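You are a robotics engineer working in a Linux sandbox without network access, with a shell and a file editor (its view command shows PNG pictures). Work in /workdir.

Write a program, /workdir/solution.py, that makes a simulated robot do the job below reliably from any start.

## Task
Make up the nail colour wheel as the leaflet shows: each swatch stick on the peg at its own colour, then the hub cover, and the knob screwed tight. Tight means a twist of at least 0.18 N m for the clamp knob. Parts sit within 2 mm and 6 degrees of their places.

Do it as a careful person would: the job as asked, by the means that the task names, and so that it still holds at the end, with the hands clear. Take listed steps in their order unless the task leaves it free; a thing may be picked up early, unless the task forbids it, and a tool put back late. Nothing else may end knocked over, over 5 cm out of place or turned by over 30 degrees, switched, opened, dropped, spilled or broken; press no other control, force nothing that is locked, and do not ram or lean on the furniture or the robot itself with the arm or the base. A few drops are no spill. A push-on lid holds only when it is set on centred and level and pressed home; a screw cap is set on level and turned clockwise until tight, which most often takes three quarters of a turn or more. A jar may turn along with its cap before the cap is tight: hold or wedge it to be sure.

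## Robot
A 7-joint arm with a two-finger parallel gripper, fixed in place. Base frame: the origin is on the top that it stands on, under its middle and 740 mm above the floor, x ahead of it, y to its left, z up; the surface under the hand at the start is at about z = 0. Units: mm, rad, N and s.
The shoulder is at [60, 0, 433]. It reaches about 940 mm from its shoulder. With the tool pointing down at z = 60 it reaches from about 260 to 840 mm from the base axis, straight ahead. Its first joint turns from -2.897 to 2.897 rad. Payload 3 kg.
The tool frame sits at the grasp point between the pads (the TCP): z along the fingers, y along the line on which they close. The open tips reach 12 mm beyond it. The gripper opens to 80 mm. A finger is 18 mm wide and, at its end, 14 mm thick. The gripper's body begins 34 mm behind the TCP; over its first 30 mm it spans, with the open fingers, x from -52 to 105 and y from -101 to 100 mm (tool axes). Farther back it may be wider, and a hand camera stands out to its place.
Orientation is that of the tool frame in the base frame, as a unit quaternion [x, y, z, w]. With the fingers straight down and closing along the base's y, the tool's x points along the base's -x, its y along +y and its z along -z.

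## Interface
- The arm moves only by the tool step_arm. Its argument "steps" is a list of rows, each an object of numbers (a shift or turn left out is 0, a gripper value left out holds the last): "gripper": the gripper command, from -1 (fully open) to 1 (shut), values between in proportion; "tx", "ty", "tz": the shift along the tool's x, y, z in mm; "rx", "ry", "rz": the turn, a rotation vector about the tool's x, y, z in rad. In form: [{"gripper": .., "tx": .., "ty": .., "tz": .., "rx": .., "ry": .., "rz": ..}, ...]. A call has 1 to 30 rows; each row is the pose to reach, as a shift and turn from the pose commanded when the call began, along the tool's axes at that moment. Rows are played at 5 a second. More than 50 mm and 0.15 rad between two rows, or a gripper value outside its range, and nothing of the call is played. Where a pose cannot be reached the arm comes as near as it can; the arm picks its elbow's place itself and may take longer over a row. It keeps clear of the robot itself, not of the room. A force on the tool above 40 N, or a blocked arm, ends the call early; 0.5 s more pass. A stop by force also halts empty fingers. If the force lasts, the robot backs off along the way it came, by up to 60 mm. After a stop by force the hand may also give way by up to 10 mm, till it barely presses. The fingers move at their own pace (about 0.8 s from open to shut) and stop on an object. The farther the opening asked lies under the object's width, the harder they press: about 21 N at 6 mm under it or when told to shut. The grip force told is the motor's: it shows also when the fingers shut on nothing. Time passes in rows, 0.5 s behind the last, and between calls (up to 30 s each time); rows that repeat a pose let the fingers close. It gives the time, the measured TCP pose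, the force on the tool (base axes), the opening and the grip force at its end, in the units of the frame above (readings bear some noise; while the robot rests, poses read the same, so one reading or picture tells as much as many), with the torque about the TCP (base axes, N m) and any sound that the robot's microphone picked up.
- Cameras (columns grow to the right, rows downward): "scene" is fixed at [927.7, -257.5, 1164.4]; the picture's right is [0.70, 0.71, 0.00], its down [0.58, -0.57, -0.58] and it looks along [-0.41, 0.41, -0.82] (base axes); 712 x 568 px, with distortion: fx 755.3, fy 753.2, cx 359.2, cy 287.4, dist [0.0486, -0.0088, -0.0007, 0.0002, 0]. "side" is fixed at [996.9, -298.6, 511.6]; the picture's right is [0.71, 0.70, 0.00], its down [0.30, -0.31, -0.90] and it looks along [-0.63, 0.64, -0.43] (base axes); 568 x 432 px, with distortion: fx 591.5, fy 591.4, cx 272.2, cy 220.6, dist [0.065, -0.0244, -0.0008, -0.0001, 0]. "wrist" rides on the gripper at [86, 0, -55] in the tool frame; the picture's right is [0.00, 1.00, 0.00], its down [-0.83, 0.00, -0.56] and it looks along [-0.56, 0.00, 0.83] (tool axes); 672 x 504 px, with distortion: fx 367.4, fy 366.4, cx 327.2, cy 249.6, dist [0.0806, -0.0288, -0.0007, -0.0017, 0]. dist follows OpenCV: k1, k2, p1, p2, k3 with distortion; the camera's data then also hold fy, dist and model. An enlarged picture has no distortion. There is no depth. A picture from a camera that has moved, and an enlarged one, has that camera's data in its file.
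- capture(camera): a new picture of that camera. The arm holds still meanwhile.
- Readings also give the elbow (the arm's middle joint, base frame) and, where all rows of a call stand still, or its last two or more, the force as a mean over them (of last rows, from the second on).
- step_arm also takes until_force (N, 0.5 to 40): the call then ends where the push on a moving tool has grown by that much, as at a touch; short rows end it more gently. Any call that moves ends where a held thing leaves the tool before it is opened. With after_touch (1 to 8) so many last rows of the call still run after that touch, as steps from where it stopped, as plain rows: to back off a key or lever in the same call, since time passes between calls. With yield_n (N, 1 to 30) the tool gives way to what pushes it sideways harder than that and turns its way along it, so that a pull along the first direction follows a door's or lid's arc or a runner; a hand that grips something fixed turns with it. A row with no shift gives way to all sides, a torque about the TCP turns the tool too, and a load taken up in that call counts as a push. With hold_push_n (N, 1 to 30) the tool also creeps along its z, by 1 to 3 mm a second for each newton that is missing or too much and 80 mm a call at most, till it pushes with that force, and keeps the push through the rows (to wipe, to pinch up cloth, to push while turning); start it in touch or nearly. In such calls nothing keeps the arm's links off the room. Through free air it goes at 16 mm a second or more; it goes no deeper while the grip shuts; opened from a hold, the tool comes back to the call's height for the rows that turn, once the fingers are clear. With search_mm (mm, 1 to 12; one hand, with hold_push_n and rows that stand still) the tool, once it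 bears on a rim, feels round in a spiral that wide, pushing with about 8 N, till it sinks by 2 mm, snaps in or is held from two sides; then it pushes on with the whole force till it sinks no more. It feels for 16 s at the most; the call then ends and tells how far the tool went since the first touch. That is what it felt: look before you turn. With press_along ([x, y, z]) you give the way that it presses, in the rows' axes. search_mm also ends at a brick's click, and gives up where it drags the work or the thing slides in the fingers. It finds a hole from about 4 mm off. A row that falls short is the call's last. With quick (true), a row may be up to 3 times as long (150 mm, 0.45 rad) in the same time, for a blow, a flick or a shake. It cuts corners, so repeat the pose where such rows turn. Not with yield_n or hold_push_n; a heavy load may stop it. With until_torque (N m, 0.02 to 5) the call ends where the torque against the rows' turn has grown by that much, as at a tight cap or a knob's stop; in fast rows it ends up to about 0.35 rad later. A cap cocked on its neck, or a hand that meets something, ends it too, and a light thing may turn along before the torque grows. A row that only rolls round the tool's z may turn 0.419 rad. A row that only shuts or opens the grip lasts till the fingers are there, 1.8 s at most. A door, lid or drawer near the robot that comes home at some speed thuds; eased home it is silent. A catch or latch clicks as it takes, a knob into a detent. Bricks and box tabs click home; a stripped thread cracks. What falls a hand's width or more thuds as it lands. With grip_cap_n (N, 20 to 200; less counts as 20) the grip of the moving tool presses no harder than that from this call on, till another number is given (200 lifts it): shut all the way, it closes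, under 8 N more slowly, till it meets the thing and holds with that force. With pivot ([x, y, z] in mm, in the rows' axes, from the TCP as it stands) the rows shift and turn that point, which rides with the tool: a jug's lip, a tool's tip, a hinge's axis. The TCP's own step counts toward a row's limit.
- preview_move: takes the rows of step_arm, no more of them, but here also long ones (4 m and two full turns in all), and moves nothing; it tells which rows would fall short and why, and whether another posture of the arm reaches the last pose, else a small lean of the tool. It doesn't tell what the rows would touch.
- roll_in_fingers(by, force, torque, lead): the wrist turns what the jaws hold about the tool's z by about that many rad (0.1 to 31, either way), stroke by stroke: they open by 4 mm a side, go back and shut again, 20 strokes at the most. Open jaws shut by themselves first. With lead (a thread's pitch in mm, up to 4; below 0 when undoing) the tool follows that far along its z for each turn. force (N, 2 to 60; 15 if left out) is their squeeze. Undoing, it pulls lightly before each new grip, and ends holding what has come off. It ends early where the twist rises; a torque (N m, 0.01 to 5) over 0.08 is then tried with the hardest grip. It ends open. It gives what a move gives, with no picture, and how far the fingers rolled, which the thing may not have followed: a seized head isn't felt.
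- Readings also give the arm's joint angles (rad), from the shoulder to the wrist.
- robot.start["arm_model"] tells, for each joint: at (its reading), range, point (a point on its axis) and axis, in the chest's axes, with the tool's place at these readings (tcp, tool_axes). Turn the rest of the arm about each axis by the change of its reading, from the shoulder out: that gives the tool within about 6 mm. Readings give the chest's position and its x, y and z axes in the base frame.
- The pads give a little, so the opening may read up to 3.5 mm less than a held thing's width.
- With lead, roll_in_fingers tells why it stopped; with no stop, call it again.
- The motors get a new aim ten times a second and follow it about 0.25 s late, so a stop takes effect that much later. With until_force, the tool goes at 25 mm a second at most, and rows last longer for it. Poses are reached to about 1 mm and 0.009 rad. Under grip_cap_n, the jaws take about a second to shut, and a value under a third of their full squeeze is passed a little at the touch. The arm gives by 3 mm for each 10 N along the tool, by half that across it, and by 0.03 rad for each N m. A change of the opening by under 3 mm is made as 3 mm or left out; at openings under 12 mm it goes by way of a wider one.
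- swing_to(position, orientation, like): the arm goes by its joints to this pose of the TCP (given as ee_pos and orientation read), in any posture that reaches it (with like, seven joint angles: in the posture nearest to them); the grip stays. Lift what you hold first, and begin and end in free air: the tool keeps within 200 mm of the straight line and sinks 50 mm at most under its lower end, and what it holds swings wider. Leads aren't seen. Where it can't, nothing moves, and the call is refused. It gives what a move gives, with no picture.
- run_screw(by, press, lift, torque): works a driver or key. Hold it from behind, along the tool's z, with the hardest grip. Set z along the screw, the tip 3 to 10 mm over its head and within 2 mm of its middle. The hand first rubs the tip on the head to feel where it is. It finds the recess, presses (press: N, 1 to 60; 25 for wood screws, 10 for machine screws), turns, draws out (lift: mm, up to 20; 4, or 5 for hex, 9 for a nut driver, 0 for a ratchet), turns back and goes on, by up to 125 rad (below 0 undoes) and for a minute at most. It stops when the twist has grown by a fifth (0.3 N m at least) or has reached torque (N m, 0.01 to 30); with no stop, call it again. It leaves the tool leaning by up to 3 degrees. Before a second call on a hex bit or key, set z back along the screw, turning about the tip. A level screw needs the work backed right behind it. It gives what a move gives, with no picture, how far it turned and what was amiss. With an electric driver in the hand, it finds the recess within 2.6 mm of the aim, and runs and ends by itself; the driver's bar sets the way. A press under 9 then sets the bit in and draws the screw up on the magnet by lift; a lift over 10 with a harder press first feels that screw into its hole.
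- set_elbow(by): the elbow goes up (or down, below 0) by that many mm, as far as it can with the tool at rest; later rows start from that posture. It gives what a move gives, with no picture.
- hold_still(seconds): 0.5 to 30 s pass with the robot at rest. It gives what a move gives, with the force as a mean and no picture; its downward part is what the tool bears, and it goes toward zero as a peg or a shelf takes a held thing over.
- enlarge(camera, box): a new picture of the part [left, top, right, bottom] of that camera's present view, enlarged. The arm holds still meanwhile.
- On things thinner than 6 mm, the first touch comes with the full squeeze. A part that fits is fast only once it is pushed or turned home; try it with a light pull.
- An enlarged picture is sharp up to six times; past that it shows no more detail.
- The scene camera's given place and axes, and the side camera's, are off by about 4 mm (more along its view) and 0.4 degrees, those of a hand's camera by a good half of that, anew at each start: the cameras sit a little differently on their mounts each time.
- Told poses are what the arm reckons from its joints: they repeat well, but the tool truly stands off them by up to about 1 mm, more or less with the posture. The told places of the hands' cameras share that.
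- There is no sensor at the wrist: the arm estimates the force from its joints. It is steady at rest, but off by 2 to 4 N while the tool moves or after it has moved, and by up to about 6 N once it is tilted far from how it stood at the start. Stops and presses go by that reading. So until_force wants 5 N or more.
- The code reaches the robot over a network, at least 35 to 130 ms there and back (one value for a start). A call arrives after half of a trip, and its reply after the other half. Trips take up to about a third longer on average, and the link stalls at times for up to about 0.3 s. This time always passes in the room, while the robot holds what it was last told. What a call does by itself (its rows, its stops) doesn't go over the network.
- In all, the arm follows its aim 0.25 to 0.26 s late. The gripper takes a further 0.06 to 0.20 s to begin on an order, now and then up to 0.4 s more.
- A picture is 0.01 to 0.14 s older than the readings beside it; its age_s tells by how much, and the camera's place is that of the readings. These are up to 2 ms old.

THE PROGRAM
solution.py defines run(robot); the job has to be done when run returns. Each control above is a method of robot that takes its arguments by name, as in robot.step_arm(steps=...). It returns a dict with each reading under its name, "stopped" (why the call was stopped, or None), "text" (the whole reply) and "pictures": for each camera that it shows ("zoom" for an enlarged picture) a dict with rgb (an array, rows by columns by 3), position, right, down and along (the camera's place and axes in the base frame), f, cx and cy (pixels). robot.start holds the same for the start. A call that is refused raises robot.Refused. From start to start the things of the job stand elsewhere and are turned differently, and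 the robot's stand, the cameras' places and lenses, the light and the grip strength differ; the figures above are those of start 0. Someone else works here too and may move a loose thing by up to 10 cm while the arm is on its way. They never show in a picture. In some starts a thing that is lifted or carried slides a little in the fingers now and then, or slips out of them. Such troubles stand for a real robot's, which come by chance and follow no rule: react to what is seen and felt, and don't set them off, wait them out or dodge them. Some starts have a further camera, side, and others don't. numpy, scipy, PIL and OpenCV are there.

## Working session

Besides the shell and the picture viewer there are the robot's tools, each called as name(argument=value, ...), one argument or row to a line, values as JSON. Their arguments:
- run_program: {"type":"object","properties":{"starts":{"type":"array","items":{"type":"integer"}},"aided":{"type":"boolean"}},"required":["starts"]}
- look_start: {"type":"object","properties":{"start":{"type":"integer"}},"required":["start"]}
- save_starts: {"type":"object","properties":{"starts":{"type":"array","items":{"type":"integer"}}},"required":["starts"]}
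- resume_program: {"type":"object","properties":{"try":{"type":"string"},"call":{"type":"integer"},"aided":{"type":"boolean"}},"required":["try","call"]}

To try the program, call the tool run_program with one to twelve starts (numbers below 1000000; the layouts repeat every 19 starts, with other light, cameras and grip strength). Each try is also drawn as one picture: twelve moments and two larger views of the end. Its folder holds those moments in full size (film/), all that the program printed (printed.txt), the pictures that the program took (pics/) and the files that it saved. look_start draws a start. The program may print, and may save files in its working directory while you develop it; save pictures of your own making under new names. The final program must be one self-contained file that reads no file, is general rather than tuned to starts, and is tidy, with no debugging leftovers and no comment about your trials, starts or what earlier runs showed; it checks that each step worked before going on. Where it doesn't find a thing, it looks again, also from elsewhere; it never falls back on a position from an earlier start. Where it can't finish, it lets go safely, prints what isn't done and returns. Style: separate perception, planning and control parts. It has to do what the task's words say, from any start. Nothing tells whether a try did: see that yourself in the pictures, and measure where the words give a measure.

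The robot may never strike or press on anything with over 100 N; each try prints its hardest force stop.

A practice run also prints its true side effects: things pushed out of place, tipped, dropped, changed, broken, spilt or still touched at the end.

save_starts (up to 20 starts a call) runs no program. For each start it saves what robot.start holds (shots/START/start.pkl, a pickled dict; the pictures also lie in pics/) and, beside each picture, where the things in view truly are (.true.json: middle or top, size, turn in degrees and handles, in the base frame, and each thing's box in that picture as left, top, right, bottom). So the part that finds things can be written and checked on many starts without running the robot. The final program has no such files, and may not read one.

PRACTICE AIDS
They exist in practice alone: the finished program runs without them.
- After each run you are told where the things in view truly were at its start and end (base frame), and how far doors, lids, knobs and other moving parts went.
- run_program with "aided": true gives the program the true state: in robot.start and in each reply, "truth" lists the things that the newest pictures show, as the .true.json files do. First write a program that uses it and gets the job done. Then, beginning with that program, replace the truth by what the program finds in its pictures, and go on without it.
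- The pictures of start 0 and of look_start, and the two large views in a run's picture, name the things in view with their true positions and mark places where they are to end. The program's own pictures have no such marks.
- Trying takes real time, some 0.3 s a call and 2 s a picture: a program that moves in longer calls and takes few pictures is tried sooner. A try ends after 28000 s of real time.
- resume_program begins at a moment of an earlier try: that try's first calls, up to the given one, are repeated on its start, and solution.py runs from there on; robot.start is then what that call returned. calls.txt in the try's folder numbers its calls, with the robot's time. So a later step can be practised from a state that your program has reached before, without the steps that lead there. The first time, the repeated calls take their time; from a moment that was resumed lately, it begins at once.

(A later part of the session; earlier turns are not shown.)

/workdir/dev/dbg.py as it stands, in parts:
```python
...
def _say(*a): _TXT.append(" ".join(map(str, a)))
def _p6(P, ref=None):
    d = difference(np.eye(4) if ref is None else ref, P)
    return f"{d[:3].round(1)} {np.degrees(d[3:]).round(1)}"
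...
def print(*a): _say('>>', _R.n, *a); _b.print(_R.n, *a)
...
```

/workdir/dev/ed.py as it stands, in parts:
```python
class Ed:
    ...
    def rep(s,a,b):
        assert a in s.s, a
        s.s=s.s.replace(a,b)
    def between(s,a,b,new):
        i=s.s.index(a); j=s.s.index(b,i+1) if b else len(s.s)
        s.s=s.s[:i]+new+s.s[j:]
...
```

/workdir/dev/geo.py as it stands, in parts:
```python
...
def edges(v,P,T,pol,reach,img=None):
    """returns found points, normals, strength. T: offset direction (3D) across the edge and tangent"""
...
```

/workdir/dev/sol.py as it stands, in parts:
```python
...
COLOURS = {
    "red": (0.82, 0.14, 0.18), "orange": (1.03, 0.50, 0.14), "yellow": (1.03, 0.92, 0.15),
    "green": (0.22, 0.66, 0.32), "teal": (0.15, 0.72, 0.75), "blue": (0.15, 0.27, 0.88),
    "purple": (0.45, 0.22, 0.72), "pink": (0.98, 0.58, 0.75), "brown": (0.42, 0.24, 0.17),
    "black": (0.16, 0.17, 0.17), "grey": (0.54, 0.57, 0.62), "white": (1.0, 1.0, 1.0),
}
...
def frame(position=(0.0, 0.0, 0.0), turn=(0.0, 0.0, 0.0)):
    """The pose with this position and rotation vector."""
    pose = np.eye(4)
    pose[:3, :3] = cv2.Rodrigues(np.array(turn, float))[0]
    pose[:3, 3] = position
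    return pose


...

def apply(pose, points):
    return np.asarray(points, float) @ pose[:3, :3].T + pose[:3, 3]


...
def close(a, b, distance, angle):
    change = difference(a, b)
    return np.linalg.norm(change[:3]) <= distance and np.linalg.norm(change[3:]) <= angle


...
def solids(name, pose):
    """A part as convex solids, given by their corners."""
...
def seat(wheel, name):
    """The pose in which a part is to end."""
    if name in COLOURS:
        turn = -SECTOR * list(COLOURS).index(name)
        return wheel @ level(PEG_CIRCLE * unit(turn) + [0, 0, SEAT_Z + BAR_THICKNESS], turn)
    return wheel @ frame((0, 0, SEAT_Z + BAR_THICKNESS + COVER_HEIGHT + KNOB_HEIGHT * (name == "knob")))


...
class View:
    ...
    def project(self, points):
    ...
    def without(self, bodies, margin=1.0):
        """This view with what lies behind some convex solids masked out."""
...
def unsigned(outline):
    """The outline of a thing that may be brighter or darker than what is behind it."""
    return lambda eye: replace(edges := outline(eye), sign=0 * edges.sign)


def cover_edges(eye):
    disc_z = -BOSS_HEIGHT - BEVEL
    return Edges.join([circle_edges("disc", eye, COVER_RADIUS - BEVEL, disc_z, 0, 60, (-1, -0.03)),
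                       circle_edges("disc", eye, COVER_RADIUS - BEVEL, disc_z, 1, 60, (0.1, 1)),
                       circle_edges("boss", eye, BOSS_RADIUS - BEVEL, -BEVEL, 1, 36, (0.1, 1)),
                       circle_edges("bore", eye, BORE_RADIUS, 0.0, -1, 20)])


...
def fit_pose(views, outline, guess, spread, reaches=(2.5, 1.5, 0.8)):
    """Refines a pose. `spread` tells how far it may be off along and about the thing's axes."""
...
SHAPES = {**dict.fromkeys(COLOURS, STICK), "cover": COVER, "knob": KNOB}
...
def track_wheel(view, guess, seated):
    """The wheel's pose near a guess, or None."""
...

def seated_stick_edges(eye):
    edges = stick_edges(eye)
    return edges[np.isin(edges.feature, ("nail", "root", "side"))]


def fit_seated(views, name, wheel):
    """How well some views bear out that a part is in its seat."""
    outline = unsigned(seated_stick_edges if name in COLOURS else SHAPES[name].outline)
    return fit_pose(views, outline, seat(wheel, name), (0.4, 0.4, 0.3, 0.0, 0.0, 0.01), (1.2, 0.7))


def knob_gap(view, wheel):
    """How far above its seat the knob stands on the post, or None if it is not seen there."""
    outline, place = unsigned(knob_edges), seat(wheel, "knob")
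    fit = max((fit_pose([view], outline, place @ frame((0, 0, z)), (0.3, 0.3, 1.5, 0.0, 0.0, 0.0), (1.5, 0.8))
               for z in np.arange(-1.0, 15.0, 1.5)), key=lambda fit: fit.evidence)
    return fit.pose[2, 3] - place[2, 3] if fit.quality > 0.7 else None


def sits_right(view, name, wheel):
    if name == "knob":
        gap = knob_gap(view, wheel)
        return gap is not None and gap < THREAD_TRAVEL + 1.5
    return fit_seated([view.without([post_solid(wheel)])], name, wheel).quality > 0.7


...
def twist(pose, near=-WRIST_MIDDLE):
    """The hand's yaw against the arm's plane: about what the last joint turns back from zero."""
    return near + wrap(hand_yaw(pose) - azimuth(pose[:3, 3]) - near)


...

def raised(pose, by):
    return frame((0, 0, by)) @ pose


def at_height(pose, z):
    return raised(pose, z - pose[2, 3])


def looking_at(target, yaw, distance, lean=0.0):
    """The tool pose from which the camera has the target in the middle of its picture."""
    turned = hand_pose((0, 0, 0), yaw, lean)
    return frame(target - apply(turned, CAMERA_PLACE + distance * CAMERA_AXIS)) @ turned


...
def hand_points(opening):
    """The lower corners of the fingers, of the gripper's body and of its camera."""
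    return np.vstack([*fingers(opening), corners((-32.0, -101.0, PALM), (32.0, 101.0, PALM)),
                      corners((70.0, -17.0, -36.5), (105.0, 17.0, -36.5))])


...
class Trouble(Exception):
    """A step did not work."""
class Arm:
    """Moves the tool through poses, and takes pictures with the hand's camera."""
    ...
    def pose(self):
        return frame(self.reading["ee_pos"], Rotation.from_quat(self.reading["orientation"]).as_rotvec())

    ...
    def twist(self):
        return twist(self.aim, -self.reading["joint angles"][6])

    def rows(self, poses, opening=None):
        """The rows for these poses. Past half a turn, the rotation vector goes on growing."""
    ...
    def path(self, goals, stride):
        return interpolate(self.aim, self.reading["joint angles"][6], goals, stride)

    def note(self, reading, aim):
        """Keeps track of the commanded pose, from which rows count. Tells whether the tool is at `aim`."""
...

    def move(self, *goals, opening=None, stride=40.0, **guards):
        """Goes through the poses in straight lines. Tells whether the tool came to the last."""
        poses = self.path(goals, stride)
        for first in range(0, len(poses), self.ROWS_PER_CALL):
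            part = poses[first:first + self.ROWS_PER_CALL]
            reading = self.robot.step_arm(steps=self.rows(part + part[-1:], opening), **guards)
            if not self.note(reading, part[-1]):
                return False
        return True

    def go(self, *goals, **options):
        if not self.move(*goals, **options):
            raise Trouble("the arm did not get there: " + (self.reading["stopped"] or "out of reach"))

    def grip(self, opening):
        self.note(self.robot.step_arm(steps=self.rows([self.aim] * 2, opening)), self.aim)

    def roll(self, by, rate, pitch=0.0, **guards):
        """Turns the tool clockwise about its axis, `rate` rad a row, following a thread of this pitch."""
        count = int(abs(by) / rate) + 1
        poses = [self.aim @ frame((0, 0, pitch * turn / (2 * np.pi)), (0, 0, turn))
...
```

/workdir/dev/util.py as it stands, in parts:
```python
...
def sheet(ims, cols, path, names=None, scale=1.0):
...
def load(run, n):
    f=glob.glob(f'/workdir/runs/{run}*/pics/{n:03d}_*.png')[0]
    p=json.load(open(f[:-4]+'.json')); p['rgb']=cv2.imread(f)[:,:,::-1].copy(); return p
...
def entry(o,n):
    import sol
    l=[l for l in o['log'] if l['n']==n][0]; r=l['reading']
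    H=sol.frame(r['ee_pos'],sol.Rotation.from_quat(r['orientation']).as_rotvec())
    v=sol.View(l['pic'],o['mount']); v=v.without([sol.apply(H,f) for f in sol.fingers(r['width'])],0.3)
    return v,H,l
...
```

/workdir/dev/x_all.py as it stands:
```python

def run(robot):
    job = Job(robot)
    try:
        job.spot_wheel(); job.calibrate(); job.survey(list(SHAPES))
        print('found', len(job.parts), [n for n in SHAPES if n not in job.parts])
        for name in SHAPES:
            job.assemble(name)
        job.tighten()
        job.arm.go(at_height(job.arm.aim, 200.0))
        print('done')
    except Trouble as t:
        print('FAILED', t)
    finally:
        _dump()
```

View /workdir/k.png

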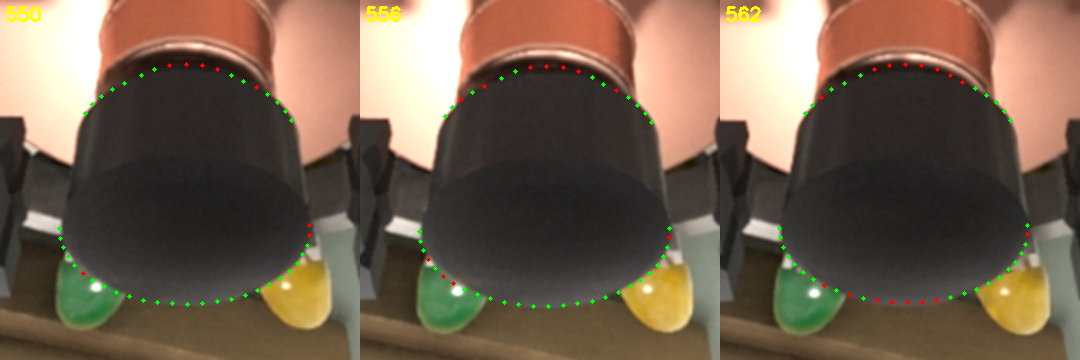

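```bash
cd /workdir/dev && python3 - <<'EOF'
from ed import Ed
with Ed('p3_control.py') as e:
    e.between("    def move(self","    def grip(",'''    def move(self, *goals, opening=None, stride=40.0, **guards):
        """Goes through the poses in straight lines. Tells whether nothing stopped the tool."""
        poses = self.path(goals, stride)
        for first in range(0, max(len(poses) - 1, 1), self.ROWS_PER_CALL):
            part = poses[first:first + self.ROWS_PER_CALL + 1]
            self.note(self.robot.step_arm(steps=self.rows(part + part[-1:], opening), **guards), part[-1])
            if self.reading["stopped"] or not close(part[-1], self.pose, 15.0, 0.12):
                return False
        return True

    def go(self, *goals, **options):
        """A move that has to arrive."""
        for way in (goals, goals[-1:], goals[-1:]):
            if not self.move(*way, **options):
                break
            if close(goals[-1], self.pose, 2.5, 0.03):
                return
        raise Trouble("the arm did not get there: " + (self.reading["stopped"] or "out of reach"))

''')
with Ed('p1_see.py') as e:
    e.between("def knob_gap(","def sits_right",'''def knob_gap(view, wheel):
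    """How far above its seat the knob stands on the post, or None if it is not seen there.
    Only its top counts, since the cover mirrors its foot."""
    outline, place = only(knob_edges, "top"), seat(wheel, "knob")
    fit = max((fit_pose([view], outline, raised(place, z), (0.2, 0.2, 1.5, 0.0, 0.0, 0.0), (1.5, 0.8))
               for z in np.arange(-1.0, 15.0, 1.5)), key=lambda fit: fit.evidence)
    return fit.pose[2, 3] - place[2, 3] if fit.quality > 0.6 else None


''')
    e.between("def seated_stick_edges","def fit_seated","")
    e.rep('''    outline = unsigned(seated_stick_edges if name in COLOURS else SHAPES[name].outline)
''','''    outline = unsigned(only(stick_edges, "nail", "root", "side") if name in COLOURS else SHAPES[name].outline)
''')
    e.rep('''def cover_edges(eye):''','''def only(outline, *features):
    return lambda eye: (edges := outline(eye))[np.isin(edges.feature, features)]


def cover_edges(eye):''')
    e.rep('outline, place = only(knob_edges, "top"), seat','outline, place = unsigned(only(knob_edges, "top")), seat')
with Ed('p2_plan.py') as e:
    e.between("def raised(","def looking_at","")
with Ed('p0_head.py') as e:
    e.rep("def apply(pose","""def raised(pose, by):
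    return frame((0, 0, by)) @ pose


def at_height(pose, z):
    return raised(pose, z - pose[2, 3])


def apply(pose""")
EOF
cat >> dbg.py <<'EOF'
_note = Arm.note
def _note2(s, reading, aim):
    r = _note(s, reading, aim)
    if not r and not reading['stopped']: _say('   miss', _R.n, _p6(s.pose, aim), s.pose[:3, 3], round(twist(aim), 2), reading['joint angles'])
    return r
Arm.note = _note2
EOF
./mk.sh; cat > t_knob.py <<'EOF'
import pickle, glob, numpy as np, sol
from sol import *
from util import *
for r in ('5','9','18'):
    o=pickle.load(open(glob.glob(f'../runs/019_start{r}/out.pkl')[0],'rb')); out=[]
    for l in o['log']:
        if 'knob' not in l['seated']: continue
        v,H,l=entry(o,l['n']); w=track_wheel(v.without(solids('knob',l['parts']['knob'])),l['wheel'],l['seated'])
        g=knob_gap(v,w); out.append(None if g is None else round(float(g),1))
    print(r,out)
EOF
python3 t_knob.py; cd ..; dev/mk.sh dev/x_all.py
```

```text
5 [7.3, 6.3, 5.4, 4.6, 3.7, 2.7, 2.0, 1.2, 0.2]
9 [6.4, 6.0, 5.3, 4.3, 3.5, 2.6, 1.8, 0.9, 0.0, -0.6]
18 [6.7, 6.0, 5.7, 4.8, 4.0, 3.1, 2.2, 1.4, 0.6, -0.3, -0.7]
```

run_program(
  starts=[1,2,3,4,7,8],
  aided=true,
)

```text
start 1: the program ran to its end; ended at 10 s after 5 calls; force stops 0; side effects: none; picture: runs/020_start1/film.png
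truly, at the start (base frame, mm): colour wheel base middle [326.0, -100.0, 30.0], turned -67.0 degrees; swatch stick middle [418.0, 106.0, 34.0], turned 67.0 degrees; swatch stick middle [180.0, -254.0, 34.0], turned -141.0 degrees; swatch stick middle [523.0, 62.0, 34.0], turned 67.0 degrees; swatch stick middle [383.0, 121.0, 34.0], turned 67.0 degrees; swatch stick middle [228.0, -313.0, 34.0], turned -141.0 degrees; swatch stick middle [132.0, -195.0, 34.0], turned -141.0 degrees; swatch stick middle [488.0, 77.0, 34.0], turned 67.0 degrees; swatch stick middle [108.0, -166.0, 34.0], turned -141.0 degrees; swatch stick middle [558.0, 48.0, 34.0], turned 67.0 degrees; swatch stick middle [204.0, -283.0, 34.0], turned -141.0 degrees; swatch stick middle [453.0, 92.0, 34.0], turned 67.0 degrees; swatch stick middle [156.0, -225.0, 34.0], turned -141.0 degrees; hub cover middle [515.0, 191.0, 31.0], turned 67.0 degrees; clamp knob middle [67.0, -297.0, 31.0], turned 39.0 degrees; colour wheel parts board middle [491.0, 133.0, 16.0], turned -113.0 degrees
truly, at the end (base frame, mm): colour wheel base middle [326.0, -100.0, 30.0], turned -67.0 degrees; swatch stick middle [418.0, 106.0, 34.0], turned 67.0 degrees; swatch stick middle [180.0, -254.0, 34.0], turned -141.0 degrees; swatch stick middle [523.0, 62.0, 34.0], turned 67.0 degrees; swatch stick middle [383.0, 121.0, 34.0], turned 67.0 degrees; swatch stick middle [228.0, -313.0, 34.0], turned -141.0 degrees; swatch stick middle [132.0, -195.0, 34.0], turned -141.0 degrees; swatch stick middle [488.0, 77.0, 34.0], turned 67.0 degrees; swatch stick middle [108.0, -166.0, 34.0], turned -141.0 degrees; swatch stick middle [558.0, 48.0, 34.0], turned 67.0 degrees; swatch stick middle [204.0, -283.0, 34.0], turned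 -141.0 degrees; swatch stick middle [453.0, 92.0, 34.0], turned 67.0 degrees; swatch stick middle [156.0, -225.0, 34.0], turned -141.0 degrees; hub cover middle [515.0, 191.0, 31.0], turned 67.0 degrees; clamp knob middle [67.0, -297.0, 31.0], turned 39.0 degrees; colour wheel leaflet middle [456.0, -328.0, 133.0], turned -128.0 degrees
5 FAILED the arm did not get there: out of reach

start 2: the program ran to its end; ended at 721 s after 569 calls; force stops 1, the hardest at 40 N; side effects: none; picture: runs/020_start2/film.png
truly, at the start (base frame, mm): colour wheel base middle [440.0, 300.0, 30.0], turned 87.0 degrees; swatch stick middle [193.0, 221.0, 34.0], turned -172.0 degrees; swatch stick middle [633.0, 308.0, 34.0], turned 0.0 degrees; swatch stick middle [178.0, 334.0, 34.0], turned -172.0 degrees; swatch stick middle [198.0, 183.0, 34.0], turned -172.0 degrees; swatch stick middle [633.0, 384.0, 34.0], turned 0.0 degrees; swatch stick middle [633.0, 232.0, 34.0], turned 0.0 degrees; swatch stick middle [183.0, 296.0, 34.0], turned -172.0 degrees; swatch stick middle [633.0, 194.0, 34.0], turned 0.0 degrees; swatch stick middle [173.0, 371.0, 34.0], turned -172.0 degrees; swatch stick middle [633.0, 346.0, 34.0], turned 0.0 degrees; swatch stick middle [188.0, 258.0, 34.0], turned -172.0 degrees; swatch stick middle [633.0, 270.0, 34.0], turned 0.0 degrees; hub cover middle [72.0, 262.0, 31.0], turned -172.0 degrees; clamp knob middle [748.0, 269.0, 31.0], turned 180.0 degrees; colour wheel parts board middle [133.0, 270.0, 16.0], turned 8.0 degrees
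truly, at the end (base frame, mm): colour wheel base middle [440.0, 294.0, 30.0], turned 82.0 degrees; swatch stick middle [371.0, 304.0, 24.0], turned 172.0 degrees; swatch stick middle [386.0, 337.0, 24.0], turned 142.0 degrees; swatch stick middle [415.0, 358.0, 24.0], turned 111.0 degrees; swatch stick middle [451.0, 363.0, 24.0], turned 81.0 degrees; swatch stick middle [484.0, 349.0, 24.0], turned 51.0 degrees; swatch stick middle [505.0, 320.0, 24.0], turned 22.0 degrees; swatch stick middle [510.0, 284.0, 24.0], turned -8.0 degrees; swatch stick middle [495.0, 251.0, 24.0], turned -39.0 degrees; swatch stick middle [466.0, 229.0, 24.0], turned -69.0 degrees; swatch stick middle [430.0, 224.0, 24.0], turned -98.0 degrees; swatch stick middle [397.0, 239.0, 24.0], turned -128.0 degrees; swatch stick middle [376.0, 268.0, 24.0], turned -158.0 degrees; hub cover middle [440.0, 294.0, 35.0], turned 134.0 degrees; clamp knob middle [440.0, 294.0, 56.0], turned 150.0 degrees; colour wheel leaflet middle [525.0, 573.0, 133.0], turned -3.0 degrees
32 found 14 []
501 gap 6.1 torque -0.03
507 gap 5.3 torque -0.02
513 gap 4.4 torque -0.02
519 gap 3.5 torque -0.01
525 gap 2.7 torque -0.03
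531 gap 1.8 torque -0.02
537 gap 1.0 torque -0.01
544 gap 0.1 torque -0.02
551 gap -0.6 torque 0.20
558 gap -0.6 torque 0.09
569 FAILED the wheel was not where it had been

start 3: the program ran to its end; ended at 661 s after 459 calls; force stops 0; side effects: none; picture: runs/020_start3/film.png
truly, at the start (base frame, mm): colour wheel base middle [432.0, 299.0, 30.0], turned 8.0 degrees; swatch stick middle [210.0, 240.0, 34.0], turned 174.0 degrees; swatch stick middle [643.0, 291.0, 34.0], turned 6.0 degrees; swatch stick middle [221.0, 353.0, 34.0], turned 174.0 degrees; swatch stick middle [206.0, 202.0, 34.0], turned 174.0 degrees; swatch stick middle [635.0, 366.0, 34.0], turned 6.0 degrees; swatch stick middle [651.0, 215.0, 34.0], turned 6.0 degrees; swatch stick middle [217.0, 315.0, 34.0], turned 174.0 degrees; swatch stick middle [655.0, 177.0, 34.0], turned 6.0 degrees; swatch stick middle [225.0, 391.0, 34.0], turned 174.0 degrees; swatch stick middle [639.0, 329.0, 34.0], turned 6.0 degrees; swatch stick middle [214.0, 277.0, 34.0], turned 174.0 degrees; swatch stick middle [647.0, 253.0, 34.0], turned 6.0 degrees; hub cover middle [101.0, 308.0, 31.0], turned 174.0 degrees; clamp knob middle [762.0, 264.0, 31.0], turned -174.0 degrees; colour wheel parts board middle [163.0, 302.0, 16.0], turned -6.0 degrees
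truly, at the end (base frame, mm): colour wheel base middle [430.0, 300.0, 30.0], turned 6.0 degrees; swatch stick middle [423.0, 370.0, 24.0], turned 96.0 degrees; swatch stick middle [458.0, 364.0, 24.0], turned 66.0 degrees; swatch stick middle [486.0, 342.0, 24.0], turned 36.0 degrees; swatch stick middle [499.0, 308.0, 24.0], turned 7.0 degrees; swatch stick middle [494.0, 272.0, 24.0], turned -24.0 degrees; swatch stick middle [472.0, 244.0, 24.0], turned -54.0 degrees; swatch stick middle [438.0, 231.0, 24.0], turned -84.0 degrees; swatch stick middle [402.0, 236.0, 24.0], turned -114.0 degrees; swatch stick middle [374.0, 259.0, 24.0], turned -144.0 degrees; swatch stick middle [360.0, 293.0, 24.0], turned -174.0 degrees; swatch stick middle [366.0, 328.0, 24.0], turned 156.0 degrees; swatch stick middle [389.0, 357.0, 24.0], turned 126.0 degrees; hub cover middle [430.0, 300.0, 35.0], turned 160.0 degrees; clamp knob middle [430.0, 300.0, 56.0], turned 161.0 degrees; colour wheel leaflet middle [470.0, 569.0, 133.0], turned 2.0 degrees
32 found 14 []
394 gap 6.2 torque -0.02
400 gap 5.3 torque 0.08
406 gap 4.4 torque -0.04
412 gap 3.5 torque -0.03
419 gap 3.2 torque 0.00
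425 gap 2.4 torque -0.09
431 gap 1.6 torque -0.02
438 gap 1.0 torque -0.03
444 gap 0.2 torque 0.00
451 gap -0.6 torque 0.11
458 gap -0.6 torque 0.25
459 done

start 4: the program ran to its end; ended at 711 s after 448 calls; force stops 0; side effects: none; picture: runs/020_start4/film.png
truly, at the start (base frame, mm): colour wheel base middle [440.0, 283.0, 30.0], turned 137.0 degrees; swatch stick middle [201.0, 240.0, 34.0], turned 174.0 degrees; swatch stick middle [649.0, 302.0, 34.0], turned 1.0 degrees; swatch stick middle [214.0, 353.0, 34.0], turned 174.0 degrees; swatch stick middle [197.0, 202.0, 34.0], turned 174.0 degrees; swatch stick middle [647.0, 378.0, 34.0], turned 1.0 degrees; swatch stick middle [650.0, 226.0, 34.0], turned 1.0 degrees; swatch stick middle [210.0, 315.0, 34.0], turned 174.0 degrees; swatch stick middle [650.0, 188.0, 34.0], turned 1.0 degrees; swatch stick middle [218.0, 391.0, 34.0], turned 174.0 degrees; swatch stick middle [648.0, 340.0, 34.0], turned 1.0 degrees; swatch stick middle [205.0, 278.0, 34.0], turned 174.0 degrees; swatch stick middle [649.0, 264.0, 34.0], turned 1.0 degrees; hub cover middle [93.0, 309.0, 31.0], turned 174.0 degrees; clamp knob middle [764.0, 265.0, 31.0], turned -179.0 degrees
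truly, at the end (base frame, mm): colour wheel base middle [436.0, 272.0, 30.0], turned 138.0 degrees; swatch stick middle [389.0, 220.0, 24.0], turned -132.0 degrees; swatch stick middle [370.0, 251.0, 24.0], turned -163.0 degrees; swatch stick middle [368.0, 287.0, 24.0], turned 167.0 degrees; swatch stick middle [385.0, 319.0, 24.0], turned 137.0 degrees; swatch stick middle [415.0, 338.0, 24.0], turned 108.0 degrees; swatch stick middle [452.0, 340.0, 24.0], turned 77.0 degrees; swatch stick middle [483.0, 324.0, 24.0], turned 48.0 degrees; swatch stick middle [503.0, 293.0, 24.0], turned 18.0 degrees; swatch stick middle [505.0, 257.0, 24.0], turned -12.0 degrees; swatch stick middle [488.0, 225.0, 24.0], turned -42.0 degrees; swatch stick middle [457.0, 205.0, 24.0], turned -73.0 degrees; swatch stick middle [421.0, 204.0, 24.0], turned -103.0 degrees; hub cover middle [436.0, 272.0, 35.0], turned 156.0 degrees; clamp knob middle [436.0, 272.0, 56.0], turned 163.0 degrees; colour wheel leaflet middle [453.0, 572.0, 133.0], turned -2.0 degrees
32 found 14 []
398 gap 6.2 torque 0.04
404 gap 5.3 torque -0.05
410 gap 4.5 torque 0.08
416 gap 3.6 torque 0.05
422 gap 2.7 torque 0.00
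428 gap 1.9 torque -0.04
434 gap 1.0 torque 0.02
440 gap 0.2 torque -0.02
447 gap -0.6 torque 0.30
448 done

start 7: the program ran to its end; ended at 681 s after 468 calls; force stops 0; side effects: none; picture: runs/020_start7/film.png
truly, at the start (base frame, mm): colour wheel base middle [398.0, 335.0, 30.0], turned -82.0 degrees; swatch stick middle [219.0, 248.0, 34.0], turned -168.0 degrees; swatch stick middle [576.0, 304.0, 34.0], turned 3.0 degrees; swatch stick middle [194.0, 359.0, 34.0], turned -168.0 degrees; swatch stick middle [227.0, 211.0, 34.0], turned -168.0 degrees; swatch stick middle [572.0, 380.0, 34.0], turned 3.0 degrees; swatch stick middle [580.0, 229.0, 34.0], turned 3.0 degrees; swatch stick middle [202.0, 322.0, 34.0], turned -168.0 degrees; swatch stick middle [582.0, 191.0, 34.0], turned 3.0 degrees; swatch stick middle [186.0, 396.0, 34.0], turned -168.0 degrees; swatch stick middle [574.0, 342.0, 34.0], turned 3.0 degrees; swatch stick middle [211.0, 285.0, 34.0], turned -168.0 degrees; swatch stick middle [578.0, 267.0, 34.0], turned 3.0 degrees; hub cover middle [94.0, 279.0, 31.0], turned -168.0 degrees; clamp knob middle [693.0, 272.0, 31.0], turned -177.0 degrees; colour wheel parts board middle [630.0, 288.0, 16.0], turned 3.0 degrees
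truly, at the end (base frame, mm): colour wheel base middle [395.0, 328.0, 30.0], turned -83.0 degrees; swatch stick middle [465.0, 336.0, 24.0], turned 7.0 degrees; swatch stick middle [459.0, 301.0, 24.0], turned -23.0 degrees; swatch stick middle [437.0, 272.0, 24.0], turned -53.0 degrees; swatch stick middle [404.0, 259.0, 24.0], turned -83.0 degrees; swatch stick middle [368.0, 264.0, 24.0], turned -113.0 degrees; swatch stick middle [339.0, 286.0, 24.0], turned -143.0 degrees; swatch stick middle [326.0, 319.0, 24.0], turned -173.0 degrees; swatch stick middle [330.0, 355.0, 24.0], turned 157.0 degrees; swatch stick middle [353.0, 384.0, 24.0], turned 127.0 degrees; swatch stick middle [387.0, 397.0, 24.0], turned 97.0 degrees; swatch stick middle [422.0, 392.0, 24.0], turned 67.0 degrees; swatch stick middle [451.0, 370.0, 24.0], turned 37.0 degrees; hub cover middle [395.0, 328.0, 35.0], turned -58.0 degrees; clamp knob middle [395.0, 328.0, 56.0], turned 165.0 degrees; colour wheel leaflet middle [455.0, 568.0, 133.0], turned 2.0 degrees
32 found 14 []
418 gap 6.2 torque 0.05
424 gap 5.3 torque -0.02
430 gap 4.5 torque 0.00
436 gap 3.5 torque -0.02
442 gap 2.7 torque 0.01
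448 gap 1.9 torque -0.08
454 gap 1.0 torque -0.04
460 gap 0.2 torque 0.06
467 gap -0.5 torque 0.24
468 done

start 8: the program ran to its end; ended at 708 s after 472 calls; force stops 0; side effects: none; picture: runs/020_start8/film.png
truly, at the start (base frame, mm): colour wheel base middle [430.0, 320.0, 30.0], turned 23.0 degrees; swatch stick middle [223.0, 211.0, 34.0], turned 178.0 degrees; swatch stick middle [636.0, 302.0, 34.0], turned -11.0 degrees; swatch stick middle [226.0, 325.0, 34.0], turned 178.0 degrees; swatch stick middle [222.0, 173.0, 34.0], turned 178.0 degrees; swatch stick middle [651.0, 376.0, 34.0], turned -11.0 degrees; swatch stick middle [621.0, 227.0, 34.0], turned -11.0 degrees; swatch stick middle [225.0, 287.0, 34.0], turned 178.0 degrees; swatch stick middle [613.0, 190.0, 34.0], turned -11.0 degrees; swatch stick middle [227.0, 363.0, 34.0], turned 178.0 degrees; swatch stick middle [643.0, 339.0, 34.0], turned -11.0 degrees; swatch stick middle [224.0, 249.0, 34.0], turned 178.0 degrees; swatch stick middle [628.0, 265.0, 34.0], turned -11.0 degrees; hub cover middle [109.0, 272.0, 31.0], turned 178.0 degrees; clamp knob middle [741.0, 241.0, 31.0], turned 169.0 degrees
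truly, at the end (base frame, mm): colour wheel base middle [429.0, 320.0, 30.0], turned 23.0 degrees; swatch stick middle [402.0, 384.0, 24.0], turned 113.0 degrees; swatch stick middle [437.0, 389.0, 24.0], turned 83.0 degrees; swatch stick middle [470.0, 375.0, 24.0], turned 53.0 degrees; swatch stick middle [493.0, 347.0, 24.0], turned 23.0 degrees; swatch stick middle [498.0, 312.0, 24.0], turned -7.0 degrees; swatch stick middle [485.0, 278.0, 24.0], turned -37.0 degrees; swatch stick middle [456.0, 255.0, 24.0], turned -67.0 degrees; swatch stick middle [420.0, 251.0, 24.0], turned -97.0 degrees; swatch stick middle [387.0, 263.0, 24.0], turned -127.0 degrees; swatch stick middle [365.0, 292.0, 24.0], turned -157.0 degrees; swatch stick middle [360.0, 328.0, 24.0], turned 173.0 degrees; swatch stick middle [373.0, 361.0, 24.0], turned 143.0 degrees; hub cover middle [428.0, 319.0, 35.0], turned -69.0 degrees; clamp knob middle [429.0, 320.0, 56.0], turned 156.0 degrees; colour wheel leaflet middle [517.0, 576.0, 133.0], turned 1.0 degrees
32 found 14 []
415 gap 6.1 torque -0.04
421 gap 5.3 torque -0.15
427 gap 4.4 torque -0.03
433 gap 3.4 torque 0.02
439 gap 2.6 torque -0.13
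445 gap 1.8 torque -0.11
451 gap 1.0 torque -0.07
457 gap 0.1 torque -0.01
464 gap -0.3 torque 0.05
471 gap -0.6 torque 0.31
472 done
```

```bash
cd /workdir; cat > dev/br.sh <<'EOF'
#!/bin/bash
for d in /workdir/runs/$1*; do echo "== $d"; grep -v -E "  pv |track_wheel \[|fit_held|identify [a-z]+ \[|fit_seated|fit_wheel_afar|the force on the tool changed by as|the torque grew|it sank and bears|gap |  grasp |found 14" $d/log.txt | cut -c1-${2:-220}; done
EOF
chmod +x dev/br.sh; dev/br.sh 020
```

```text
== /workdir/runs/020_start1
   miss 5 [-10.3  -0.3 -56.7] [ -0.2   0.  -37.3] [325.8 -99.8 174.4] -1.61 [0.768, -0.103, -1.335, 3.033, -0.649, 0.164, 1.356]
>> 5 FAILED the arm did not get there: out of reach
== /workdir/runs/020_start2
   [454 531s step_arm] [72.0, 262.7, 41.8] F=[-2.4, 0.1, 1.4] T=[-0.05, -0.12, 0.12] w=42.2 row 2: the force on the tool passed its limit at 40 N (the readings are from after the stop); the commanded pose is now the meas
  565 track_wheel None
>> 569 FAILED the wheel was not where it had been
== /workdir/runs/020_start3
>> 459 done
== /workdir/runs/020_start4
>> 448 done
== /workdir/runs/020_start7
>> 468 done
== /workdir/runs/020_start8
>> 472 done
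```

```bash
cd /workdir; grep -n -A12 "identify cover" runs/020_start2/log.txt | grep -v " pv " | cut -c1-330 | head; grep "grasp cover" runs/020_start2/log.txt; sed -n '445,458p' runs/020_start2/calls.txt; tail -14 runs/020_start2/log.txt | cut -c1-200; python3 - <<'EOF'
import pickle,glob,sys
sys.path.insert(0,'dev')
from util import *
import sol
o=pickle.load(open('runs/020_start2/out.pkl','rb'))
for l in o['log']:
    if l['n']>525: print(l['n'],[(t['centre'],t['yaw']) for t in l['truth'] if 'knob' in t['name'] or 'base' in t['name']])
s=pickle.load(open('shots/1/start.pkl','rb'))
print(s['arm_model']); print(s['ee_pos'],s['orientation'],s['joint angles'])
EOF
```

```text
148:  399 identify cover [ 71.9 262.   40.5] [3.2 1.5 0.2] [ 0.  0. -0.]
  grasp cover [  8.   8. -88.] -0.0
  grasp cover [  8.   8. -87.] -0.0
445 527.3 s preview_move
446 527.4 s preview_move
447 527.5 s preview_move
448 527.6 s preview_move
449 527.6 s preview_move
450 527.7 s preview_move
451 527.8 s preview_move
452 527.9 s preview_move
453 529.1 s step_arm
454 530.6 s step_arm
455 532.0 s step_arm
456 533.2 s step_arm
457 534.4 s step_arm
458 537.4 s step_arm
>> 537 gap 1.0 torque -0.01
   [540 678s step_arm] [441.3, 294.4, 64.3] F=[-2.6, 3.8, -0.4] T=[-0.25, -0.21, 0.12] w=31.2 row 15: the torque grew by the amount asked; the commanded pose is now the measured one  | 
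  544 track_wheel [-0.3  0.6 -0.1] [ 0.   0.  -0.1]
>> 544 gap 0.1 torque -0.02
   [547 691s step_arm] [440.0, 294.0, 63.6] F=[-1.3, 3.5, 1.0] T=[0.1, 0.11, -0.08] w=31.2 row 13: the torque grew by the amount asked; the commanded pose is now the measured one  | 
  551 track_wheel [-0.1  0.2  0.2] [ 0.   0.  -0.1]
>> 551 gap -0.6 torque 0.20
   [554 702s step_arm] [440.0, 293.6, 63.7] F=[-2.9, 3.5, -0.6] T=[-0.36, -0.4, 0.04] w=31.0 row 2: the torque grew by the amount asked; the commanded pose is now the measured one  | 
  558 track_wheel [-0.2  0.2  0.1] [0.  0.  0.1]
>> 558 gap -0.6 torque 0.09
   [561 711s step_arm] [441.3, 293.8, 63.6] F=[-1.1, 4.6, 0.0] T=[-0.09, -0.13, -0.04] w=31.0 row 3: the torque grew by the amount asked; the commanded pose is now the measured one  | 
  565 track_wheel None
  569 fit_wheel_afar [496.3 303.6  -1.5] [   0.1   -0.  -139.8] q=0.21 div:0.24 rim:0.18
>> 569 FAILED the wheel was not where it had been
531 [([440.0, 296.0, 30.0], 87.0), ([440.0, 296.0, 59.0], 159.0)]
537 [([440.0, 295.0, 30.0], 87.0), ([440.0, 295.0, 58.0], -88.0)]
544 [([441.0, 294.0, 30.0], 87.0), ([441.0, 294.0, 57.0], 12.0)]
551 [([441.0, 294.0, 30.0], 87.0), ([441.0, 294.0, 56.0], 166.0)]
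558 [([441.0, 294.0, 30.0], 87.0), ([441.0, 294.0, 56.0], 158.0)]
565 [([440.0, 294.0, 30.0], 82.0), ([440.0, 294.0, 56.0], 150.0)]
569 [([440.0, 294.0, 30.0], 82.0), ([440.0, 294.0, 56.0], 150.0)]
{'at': [0.36966, -0.04852, 0.03595, 2.38918, 0.00349, 0.79971, 0.40335], 'range': [[-2.86234, 2.86234], [-1.72788, 1.72788], [-2.86234, 2.86234], [0.10472, 3.03687], [-2.86234, 2.86234], [-0.57596, 3.12414], [-3.64774, 2.07694]], 'point': [[60.0, 0.0, 0.0], [60.0, 0.0, 0.0], [45.7, -5.5, 315.7], [121.4, 27.0, 319.7], [427.7, 158.1, 111.6], [427.7, 158.1, 111.6], [508.7, 192.7, 4.7]], 'axis': [[0.0, 0.0, 1.0], [-0.3614, 0.9324, 0.0], [-0.0452, -0.0175, 0.9988], [-0.3946, 0.9189, -0.0017], [0.6602, 0.2822, -0.6961], [-0.3923, 0.9198, 0.0008], [0.0007, 0.0011, -1.0]], 'slides': [False, False, False, False, False, False, False], 'tcp': [508.8, 192.9, -95.3], 'tool_axes': [[-1.0, 0.0001, -0.0007], [0.0001, 1.0, 0.0011], [0.0007, 0.0011, -1.0]]}
[508.9, 192.7, 337.6] [0.0, 1.0, 0.001, 0.0] [0.37, -0.049, 0.037, 2.389, 0.003, 0.799, 0.403]
```

View /workdir/runs/020_start1/film.png

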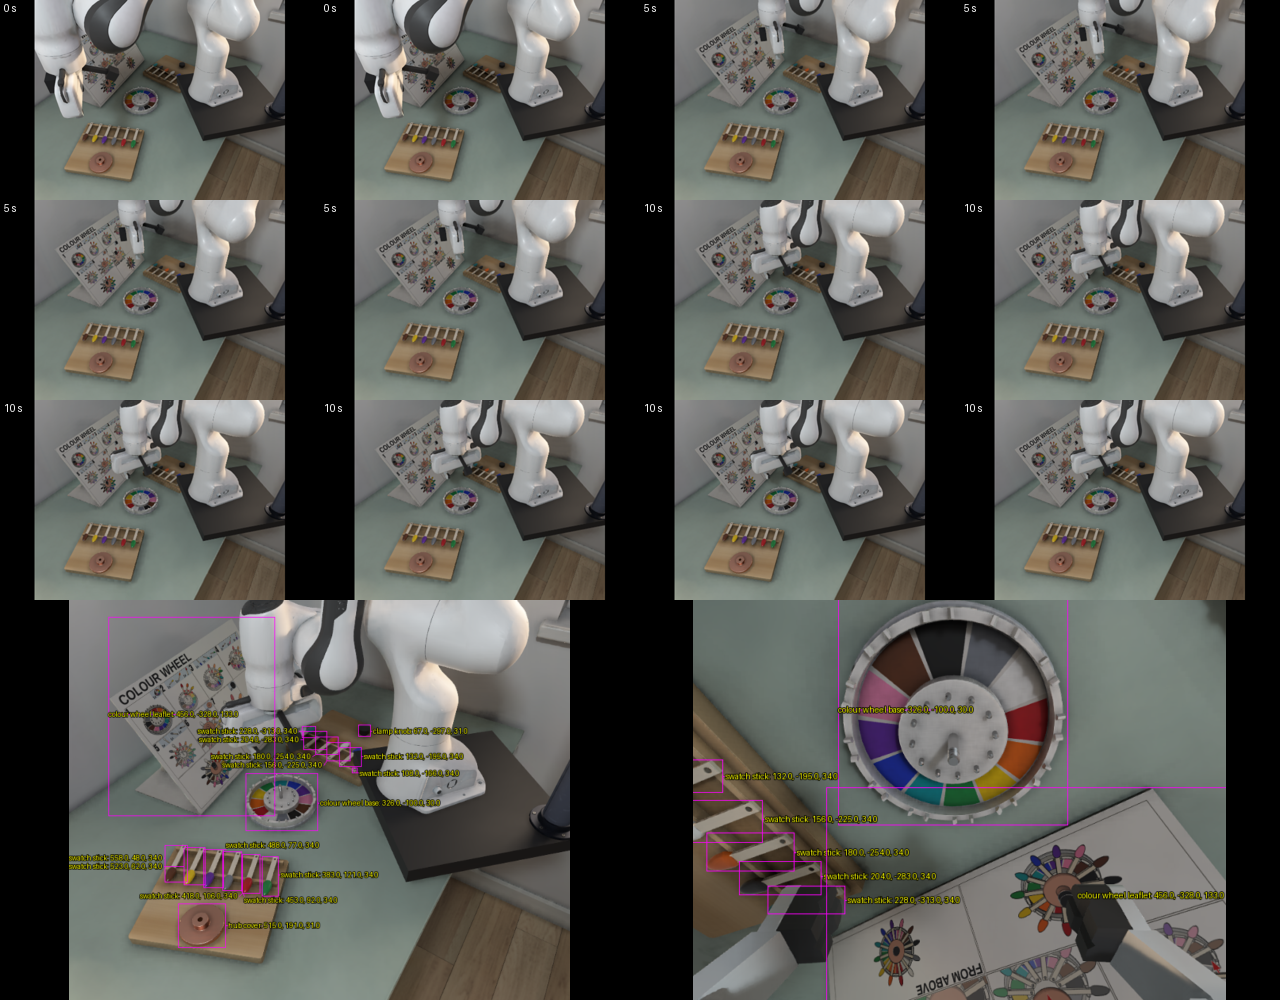

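```bash
cd /workdir/dev; cat > t_c.py <<'EOF'
import pickle,glob,sys
from util import *
import sol
from sol import *
ims=[]
for r,n in (('020_start2',399),('019_start9',457)):
    o=pickle.load(open(f'../runs/{r}/out.pkl','rb'))
    v,H,l=entry(o,n); G=H@frame((0,0,60))
    print(r,G[:3,3].round(1),'z',G[:3,2].round(2),'x',G[:3,0].round(2),'y',G[:3,1].round(2))
    P=apply(G,hand_points(42)); print(' fingers low',P[:24,2].min().round(1)); print(np.unique(P[24:].round(0),axis=0))
    im=v.image.astype(np.uint8).copy()
    for z,c in ((100,(255,0,0)),(70,(0,0,255))):
        line=np.array([(x,215,z) for x in np.arange(-195,151,5.)]+[(150,y,z) for y in np.arange(215,-130,-5.)])
        line=line[(line-v.eye)@v.pose[:3,2]>20]
        for q in v.project(line): cv2.circle(im,tuple(q.astype(int)),2,c,-1)
    ims.append(im)
sheet(ims,2,'../k.png',None,0.9)
EOF
python3 t_c.py; grep " pv " ../runs/020_start2/log.txt | sed -n '1,200p' | cut -c1-190 | awk 'NR%12==1'; ls ../runs/020_start2/film
```

```text
020_start2 [ 68.8 261.5  39.9] z [-0.   -0.17 -0.98] x [-0.04 -0.98  0.17] y [-1.    0.04 -0.  ]
 fingers low 26.5
[[-33. 239.  79.]
 [-31. 302.  68.]
 [ 18. 258.  75.]
 [ 18. 280.  71.]
 [ 48. 165.  94.]
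 [ 48. 257.  75.]
 [ 48. 279.  71.]
 [ 50. 200.  88.]
 [ 82. 164.  94.]
 [ 84. 198.  88.]
 [169. 232.  79.]
 [171. 295.  68.]]
019_start9 [-34.2 255.7  39.5] z [-0.03 -0.17 -0.98] x [-0.16 -0.97  0.18] y [-0.99  0.16 -0.  ]
 fingers low 26.1
[[-138.  247.   78.]
 [-128.  309.   67.]
 [ -85.  259.   75.]
 [ -82.  281.   71.]
 [ -67.  163.   94.]
 [ -61.  197.   88.]
 [ -56.  254.   75.]
 [ -52.  276.   71.]
 [ -33.  157.   94.]
 [ -28.  191.   88.]
 [  61.  214.   79.]
 [  71.  276.   68.]]
   pv 345  row 11 (row 11: the arm would meet the robot's body; short by 18.0 mm and 0.0 rad; no clear posture reaches the last pose from here; it does with the to
   pv 357  row 20 (row 20: the arm would meet the robot's body; short by 28.0 mm and 0.0 rad; no clear posture reaches the last pose from here; it does with the to
   pv 369  row 24 (row 24: the arm would meet the robot's body; short by 23.0 mm and 0.0 rad; no clear posture reaches the last pose from here; it does with the to
   pv 381  row 20 (row 20: the arm would meet the robot's body; short by 28.0 mm and 0.0 rad; no clear posture reaches the last pose from here; it does with the to
   pv 393  row 30 (row 30: the arm would meet the robot's body; short by 23.0 mm and 0.0 rad; no clear posture reaches the last pose from here; it does with the to
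   pv 408  row 29, 30 (row 29: the arm would meet the robot's body; short by 12.0 mm and 0.0 rad; no clear posture reaches the last pose from here; it does with th
   pv 420  row 22 (row 22: the arm would meet the robot's body; short by 31.0 mm and 0.0 rad; no clear posture reaches the last pose from here; it does with the to
   pv 432  row 23 (row 23: the arm would meet the robot's body; short by 23.0 mm and 0.0 rad; no clear posture reaches the last pose from here; it does with the to
   pv 444  row 30 (row 30: the arm would meet the robot's body; short by 17.0 mm and 0.0 rad; no clear posture reaches the last pose from here; it does with the to
00_0s.png
01_23s.png
02_64s.png
03_90s.png
04_117s.png
05_172s.png
06_215s.png
07_300s.png
08_375s.png
09_465s.png
10_655s.png
11_721s.png
```

View /workdir/k.png

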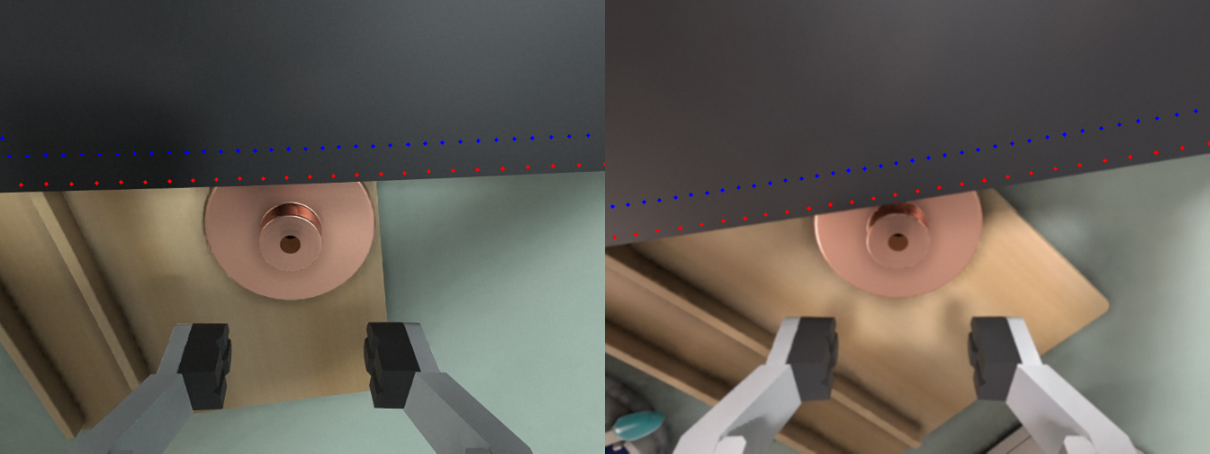

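```bash
cd /workdir/dev; python3 - <<'EOF'
import pickle,json,glob,numpy as np
for s in range(19):
    T={}
    for f in glob.glob(f'../shots/{s}/pics/*.true.json'):
        d=json.load(open(f)); d=d if isinstance(d,list) else d.get('things',d)
        for t in d: T[(t['name'],tuple(t['centre']))]=t
    def r(t): return round(float(np.hypot(t['centre'][0]-60,t['centre'][1])))
    g=lambda k:[t for t in T.values() if k in t['name']]
    st=sorted(r(t) for t in g('stick'))
    w=g('base')[0]; lf=g('leaflet')
    print(s,'wheel',w['centre'][:2],r(w),'sticks',st[0],st[-1],len(st),'cover',[(t['centre'][:2]) for t in g('cover')],'knob',[(t['centre'][:2],r(t)) for t in g('knob')],'leaf',[(t['centre'][:2],t['yaw'],t['size']) for t in lf])
EOF
```

```text
0 wheel [462.0, 318.0] 513 sticks 234 689 12 cover [[78.0, 263.0]] knob [([755.0, 272.0], 746)] leaf []
1 wheel [326.0, -100.0] 284 sticks 173 500 12 cover [[515.0, 191.0]] knob [([67.0, -297.0], 297)] leaf []
2 wheel [440.0, 300.0] 484 sticks 229 690 12 cover [[72.0, 262.0]] knob [([748.0, 269.0], 739)] leaf []
3 wheel [432.0, 299.0] 477 sticks 249 682 12 cover [[101.0, 308.0]] knob [([762.0, 264.0], 750)] leaf []
4 wheel [440.0, 283.0] 474 sticks 244 698 12 cover [[93.0, 309.0]] knob [([764.0, 265.0], 752)] leaf []
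5 wheel [208.0, 517.0] 538 sticks 310 749 12 cover [[41.0, 266.0]] knob [([500.0, 682.0], 812)] leaf []
6 wheel [415.0, 280.0] 452 sticks 210 728 12 cover [[87.0, 283.0]] knob [([765.0, 250.0], 748)] leaf []
7 wheel [398.0, 335.0] 476 sticks 269 638 12 cover [[94.0, 279.0]] knob [([693.0, 272.0], 689)] leaf []
8 wheel [430.0, 320.0] 489 sticks 237 700 12 cover [[109.0, 272.0]] knob [([741.0, 241.0], 722)] leaf []
9 wheel [197.0, 436.0] 457 sticks 258 675 12 cover [[-33.0, 256.0]] knob [([425.0, 668.0], 761)] leaf []
10 wheel [485.0, 268.0] 502 sticks 262 676 12 cover [[156.0, 260.0]] knob [([816.0, 207.0], 784)] leaf []
11 wheel [440.0, 276.0] 470 sticks 241 681 12 cover [[99.0, 244.0]] knob [([759.0, 245.0], 741)] leaf [([445.0, 541.0], 9.0, [420.0, 193.0, 265.0])]
12 wheel [440.0, 315.0] 494 sticks 287 727 12 cover [[122.0, 274.0]] knob [([790.0, 251.0], 772)] leaf []
13 wheel [453.0, 334.0] 516 sticks 249 685 12 cover [[97.0, 309.0]] knob [([746.0, 268.0], 736)] leaf [([402.0, 564.0], 0.0, [420.0, 193.0, 265.0])]
14 wheel [434.0, 265.0] 458 sticks 224 679 12 cover [[116.0, 248.0]] knob [([791.0, 181.0], 753)] leaf [([530.0, 509.0], -2.0, [420.0, 193.0, 265.0])]
15 wheel [436.0, 269.0] 462 sticks 262 696 12 cover [[132.0, 259.0]] knob [([793.0, 291.0], 789)] leaf []
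16 wheel [478.0, 282.0] 504 sticks 217 671 12 cover [[136.0, 253.0]] knob [([811.0, 206.0], 779)] leaf []
17 wheel [447.0, 313.0] 498 sticks 205 684 12 cover [[96.0, 260.0]] knob [([768.0, 273.0], 759)] leaf [([472.0, 559.0], -6.0, [420.0, 193.0, 265.0])]
18 wheel [490.0, 224.0] 485 sticks 230 766 12 cover [[174.0, 253.0]] knob [([822.0, 192.0], 786)] leaf []
```

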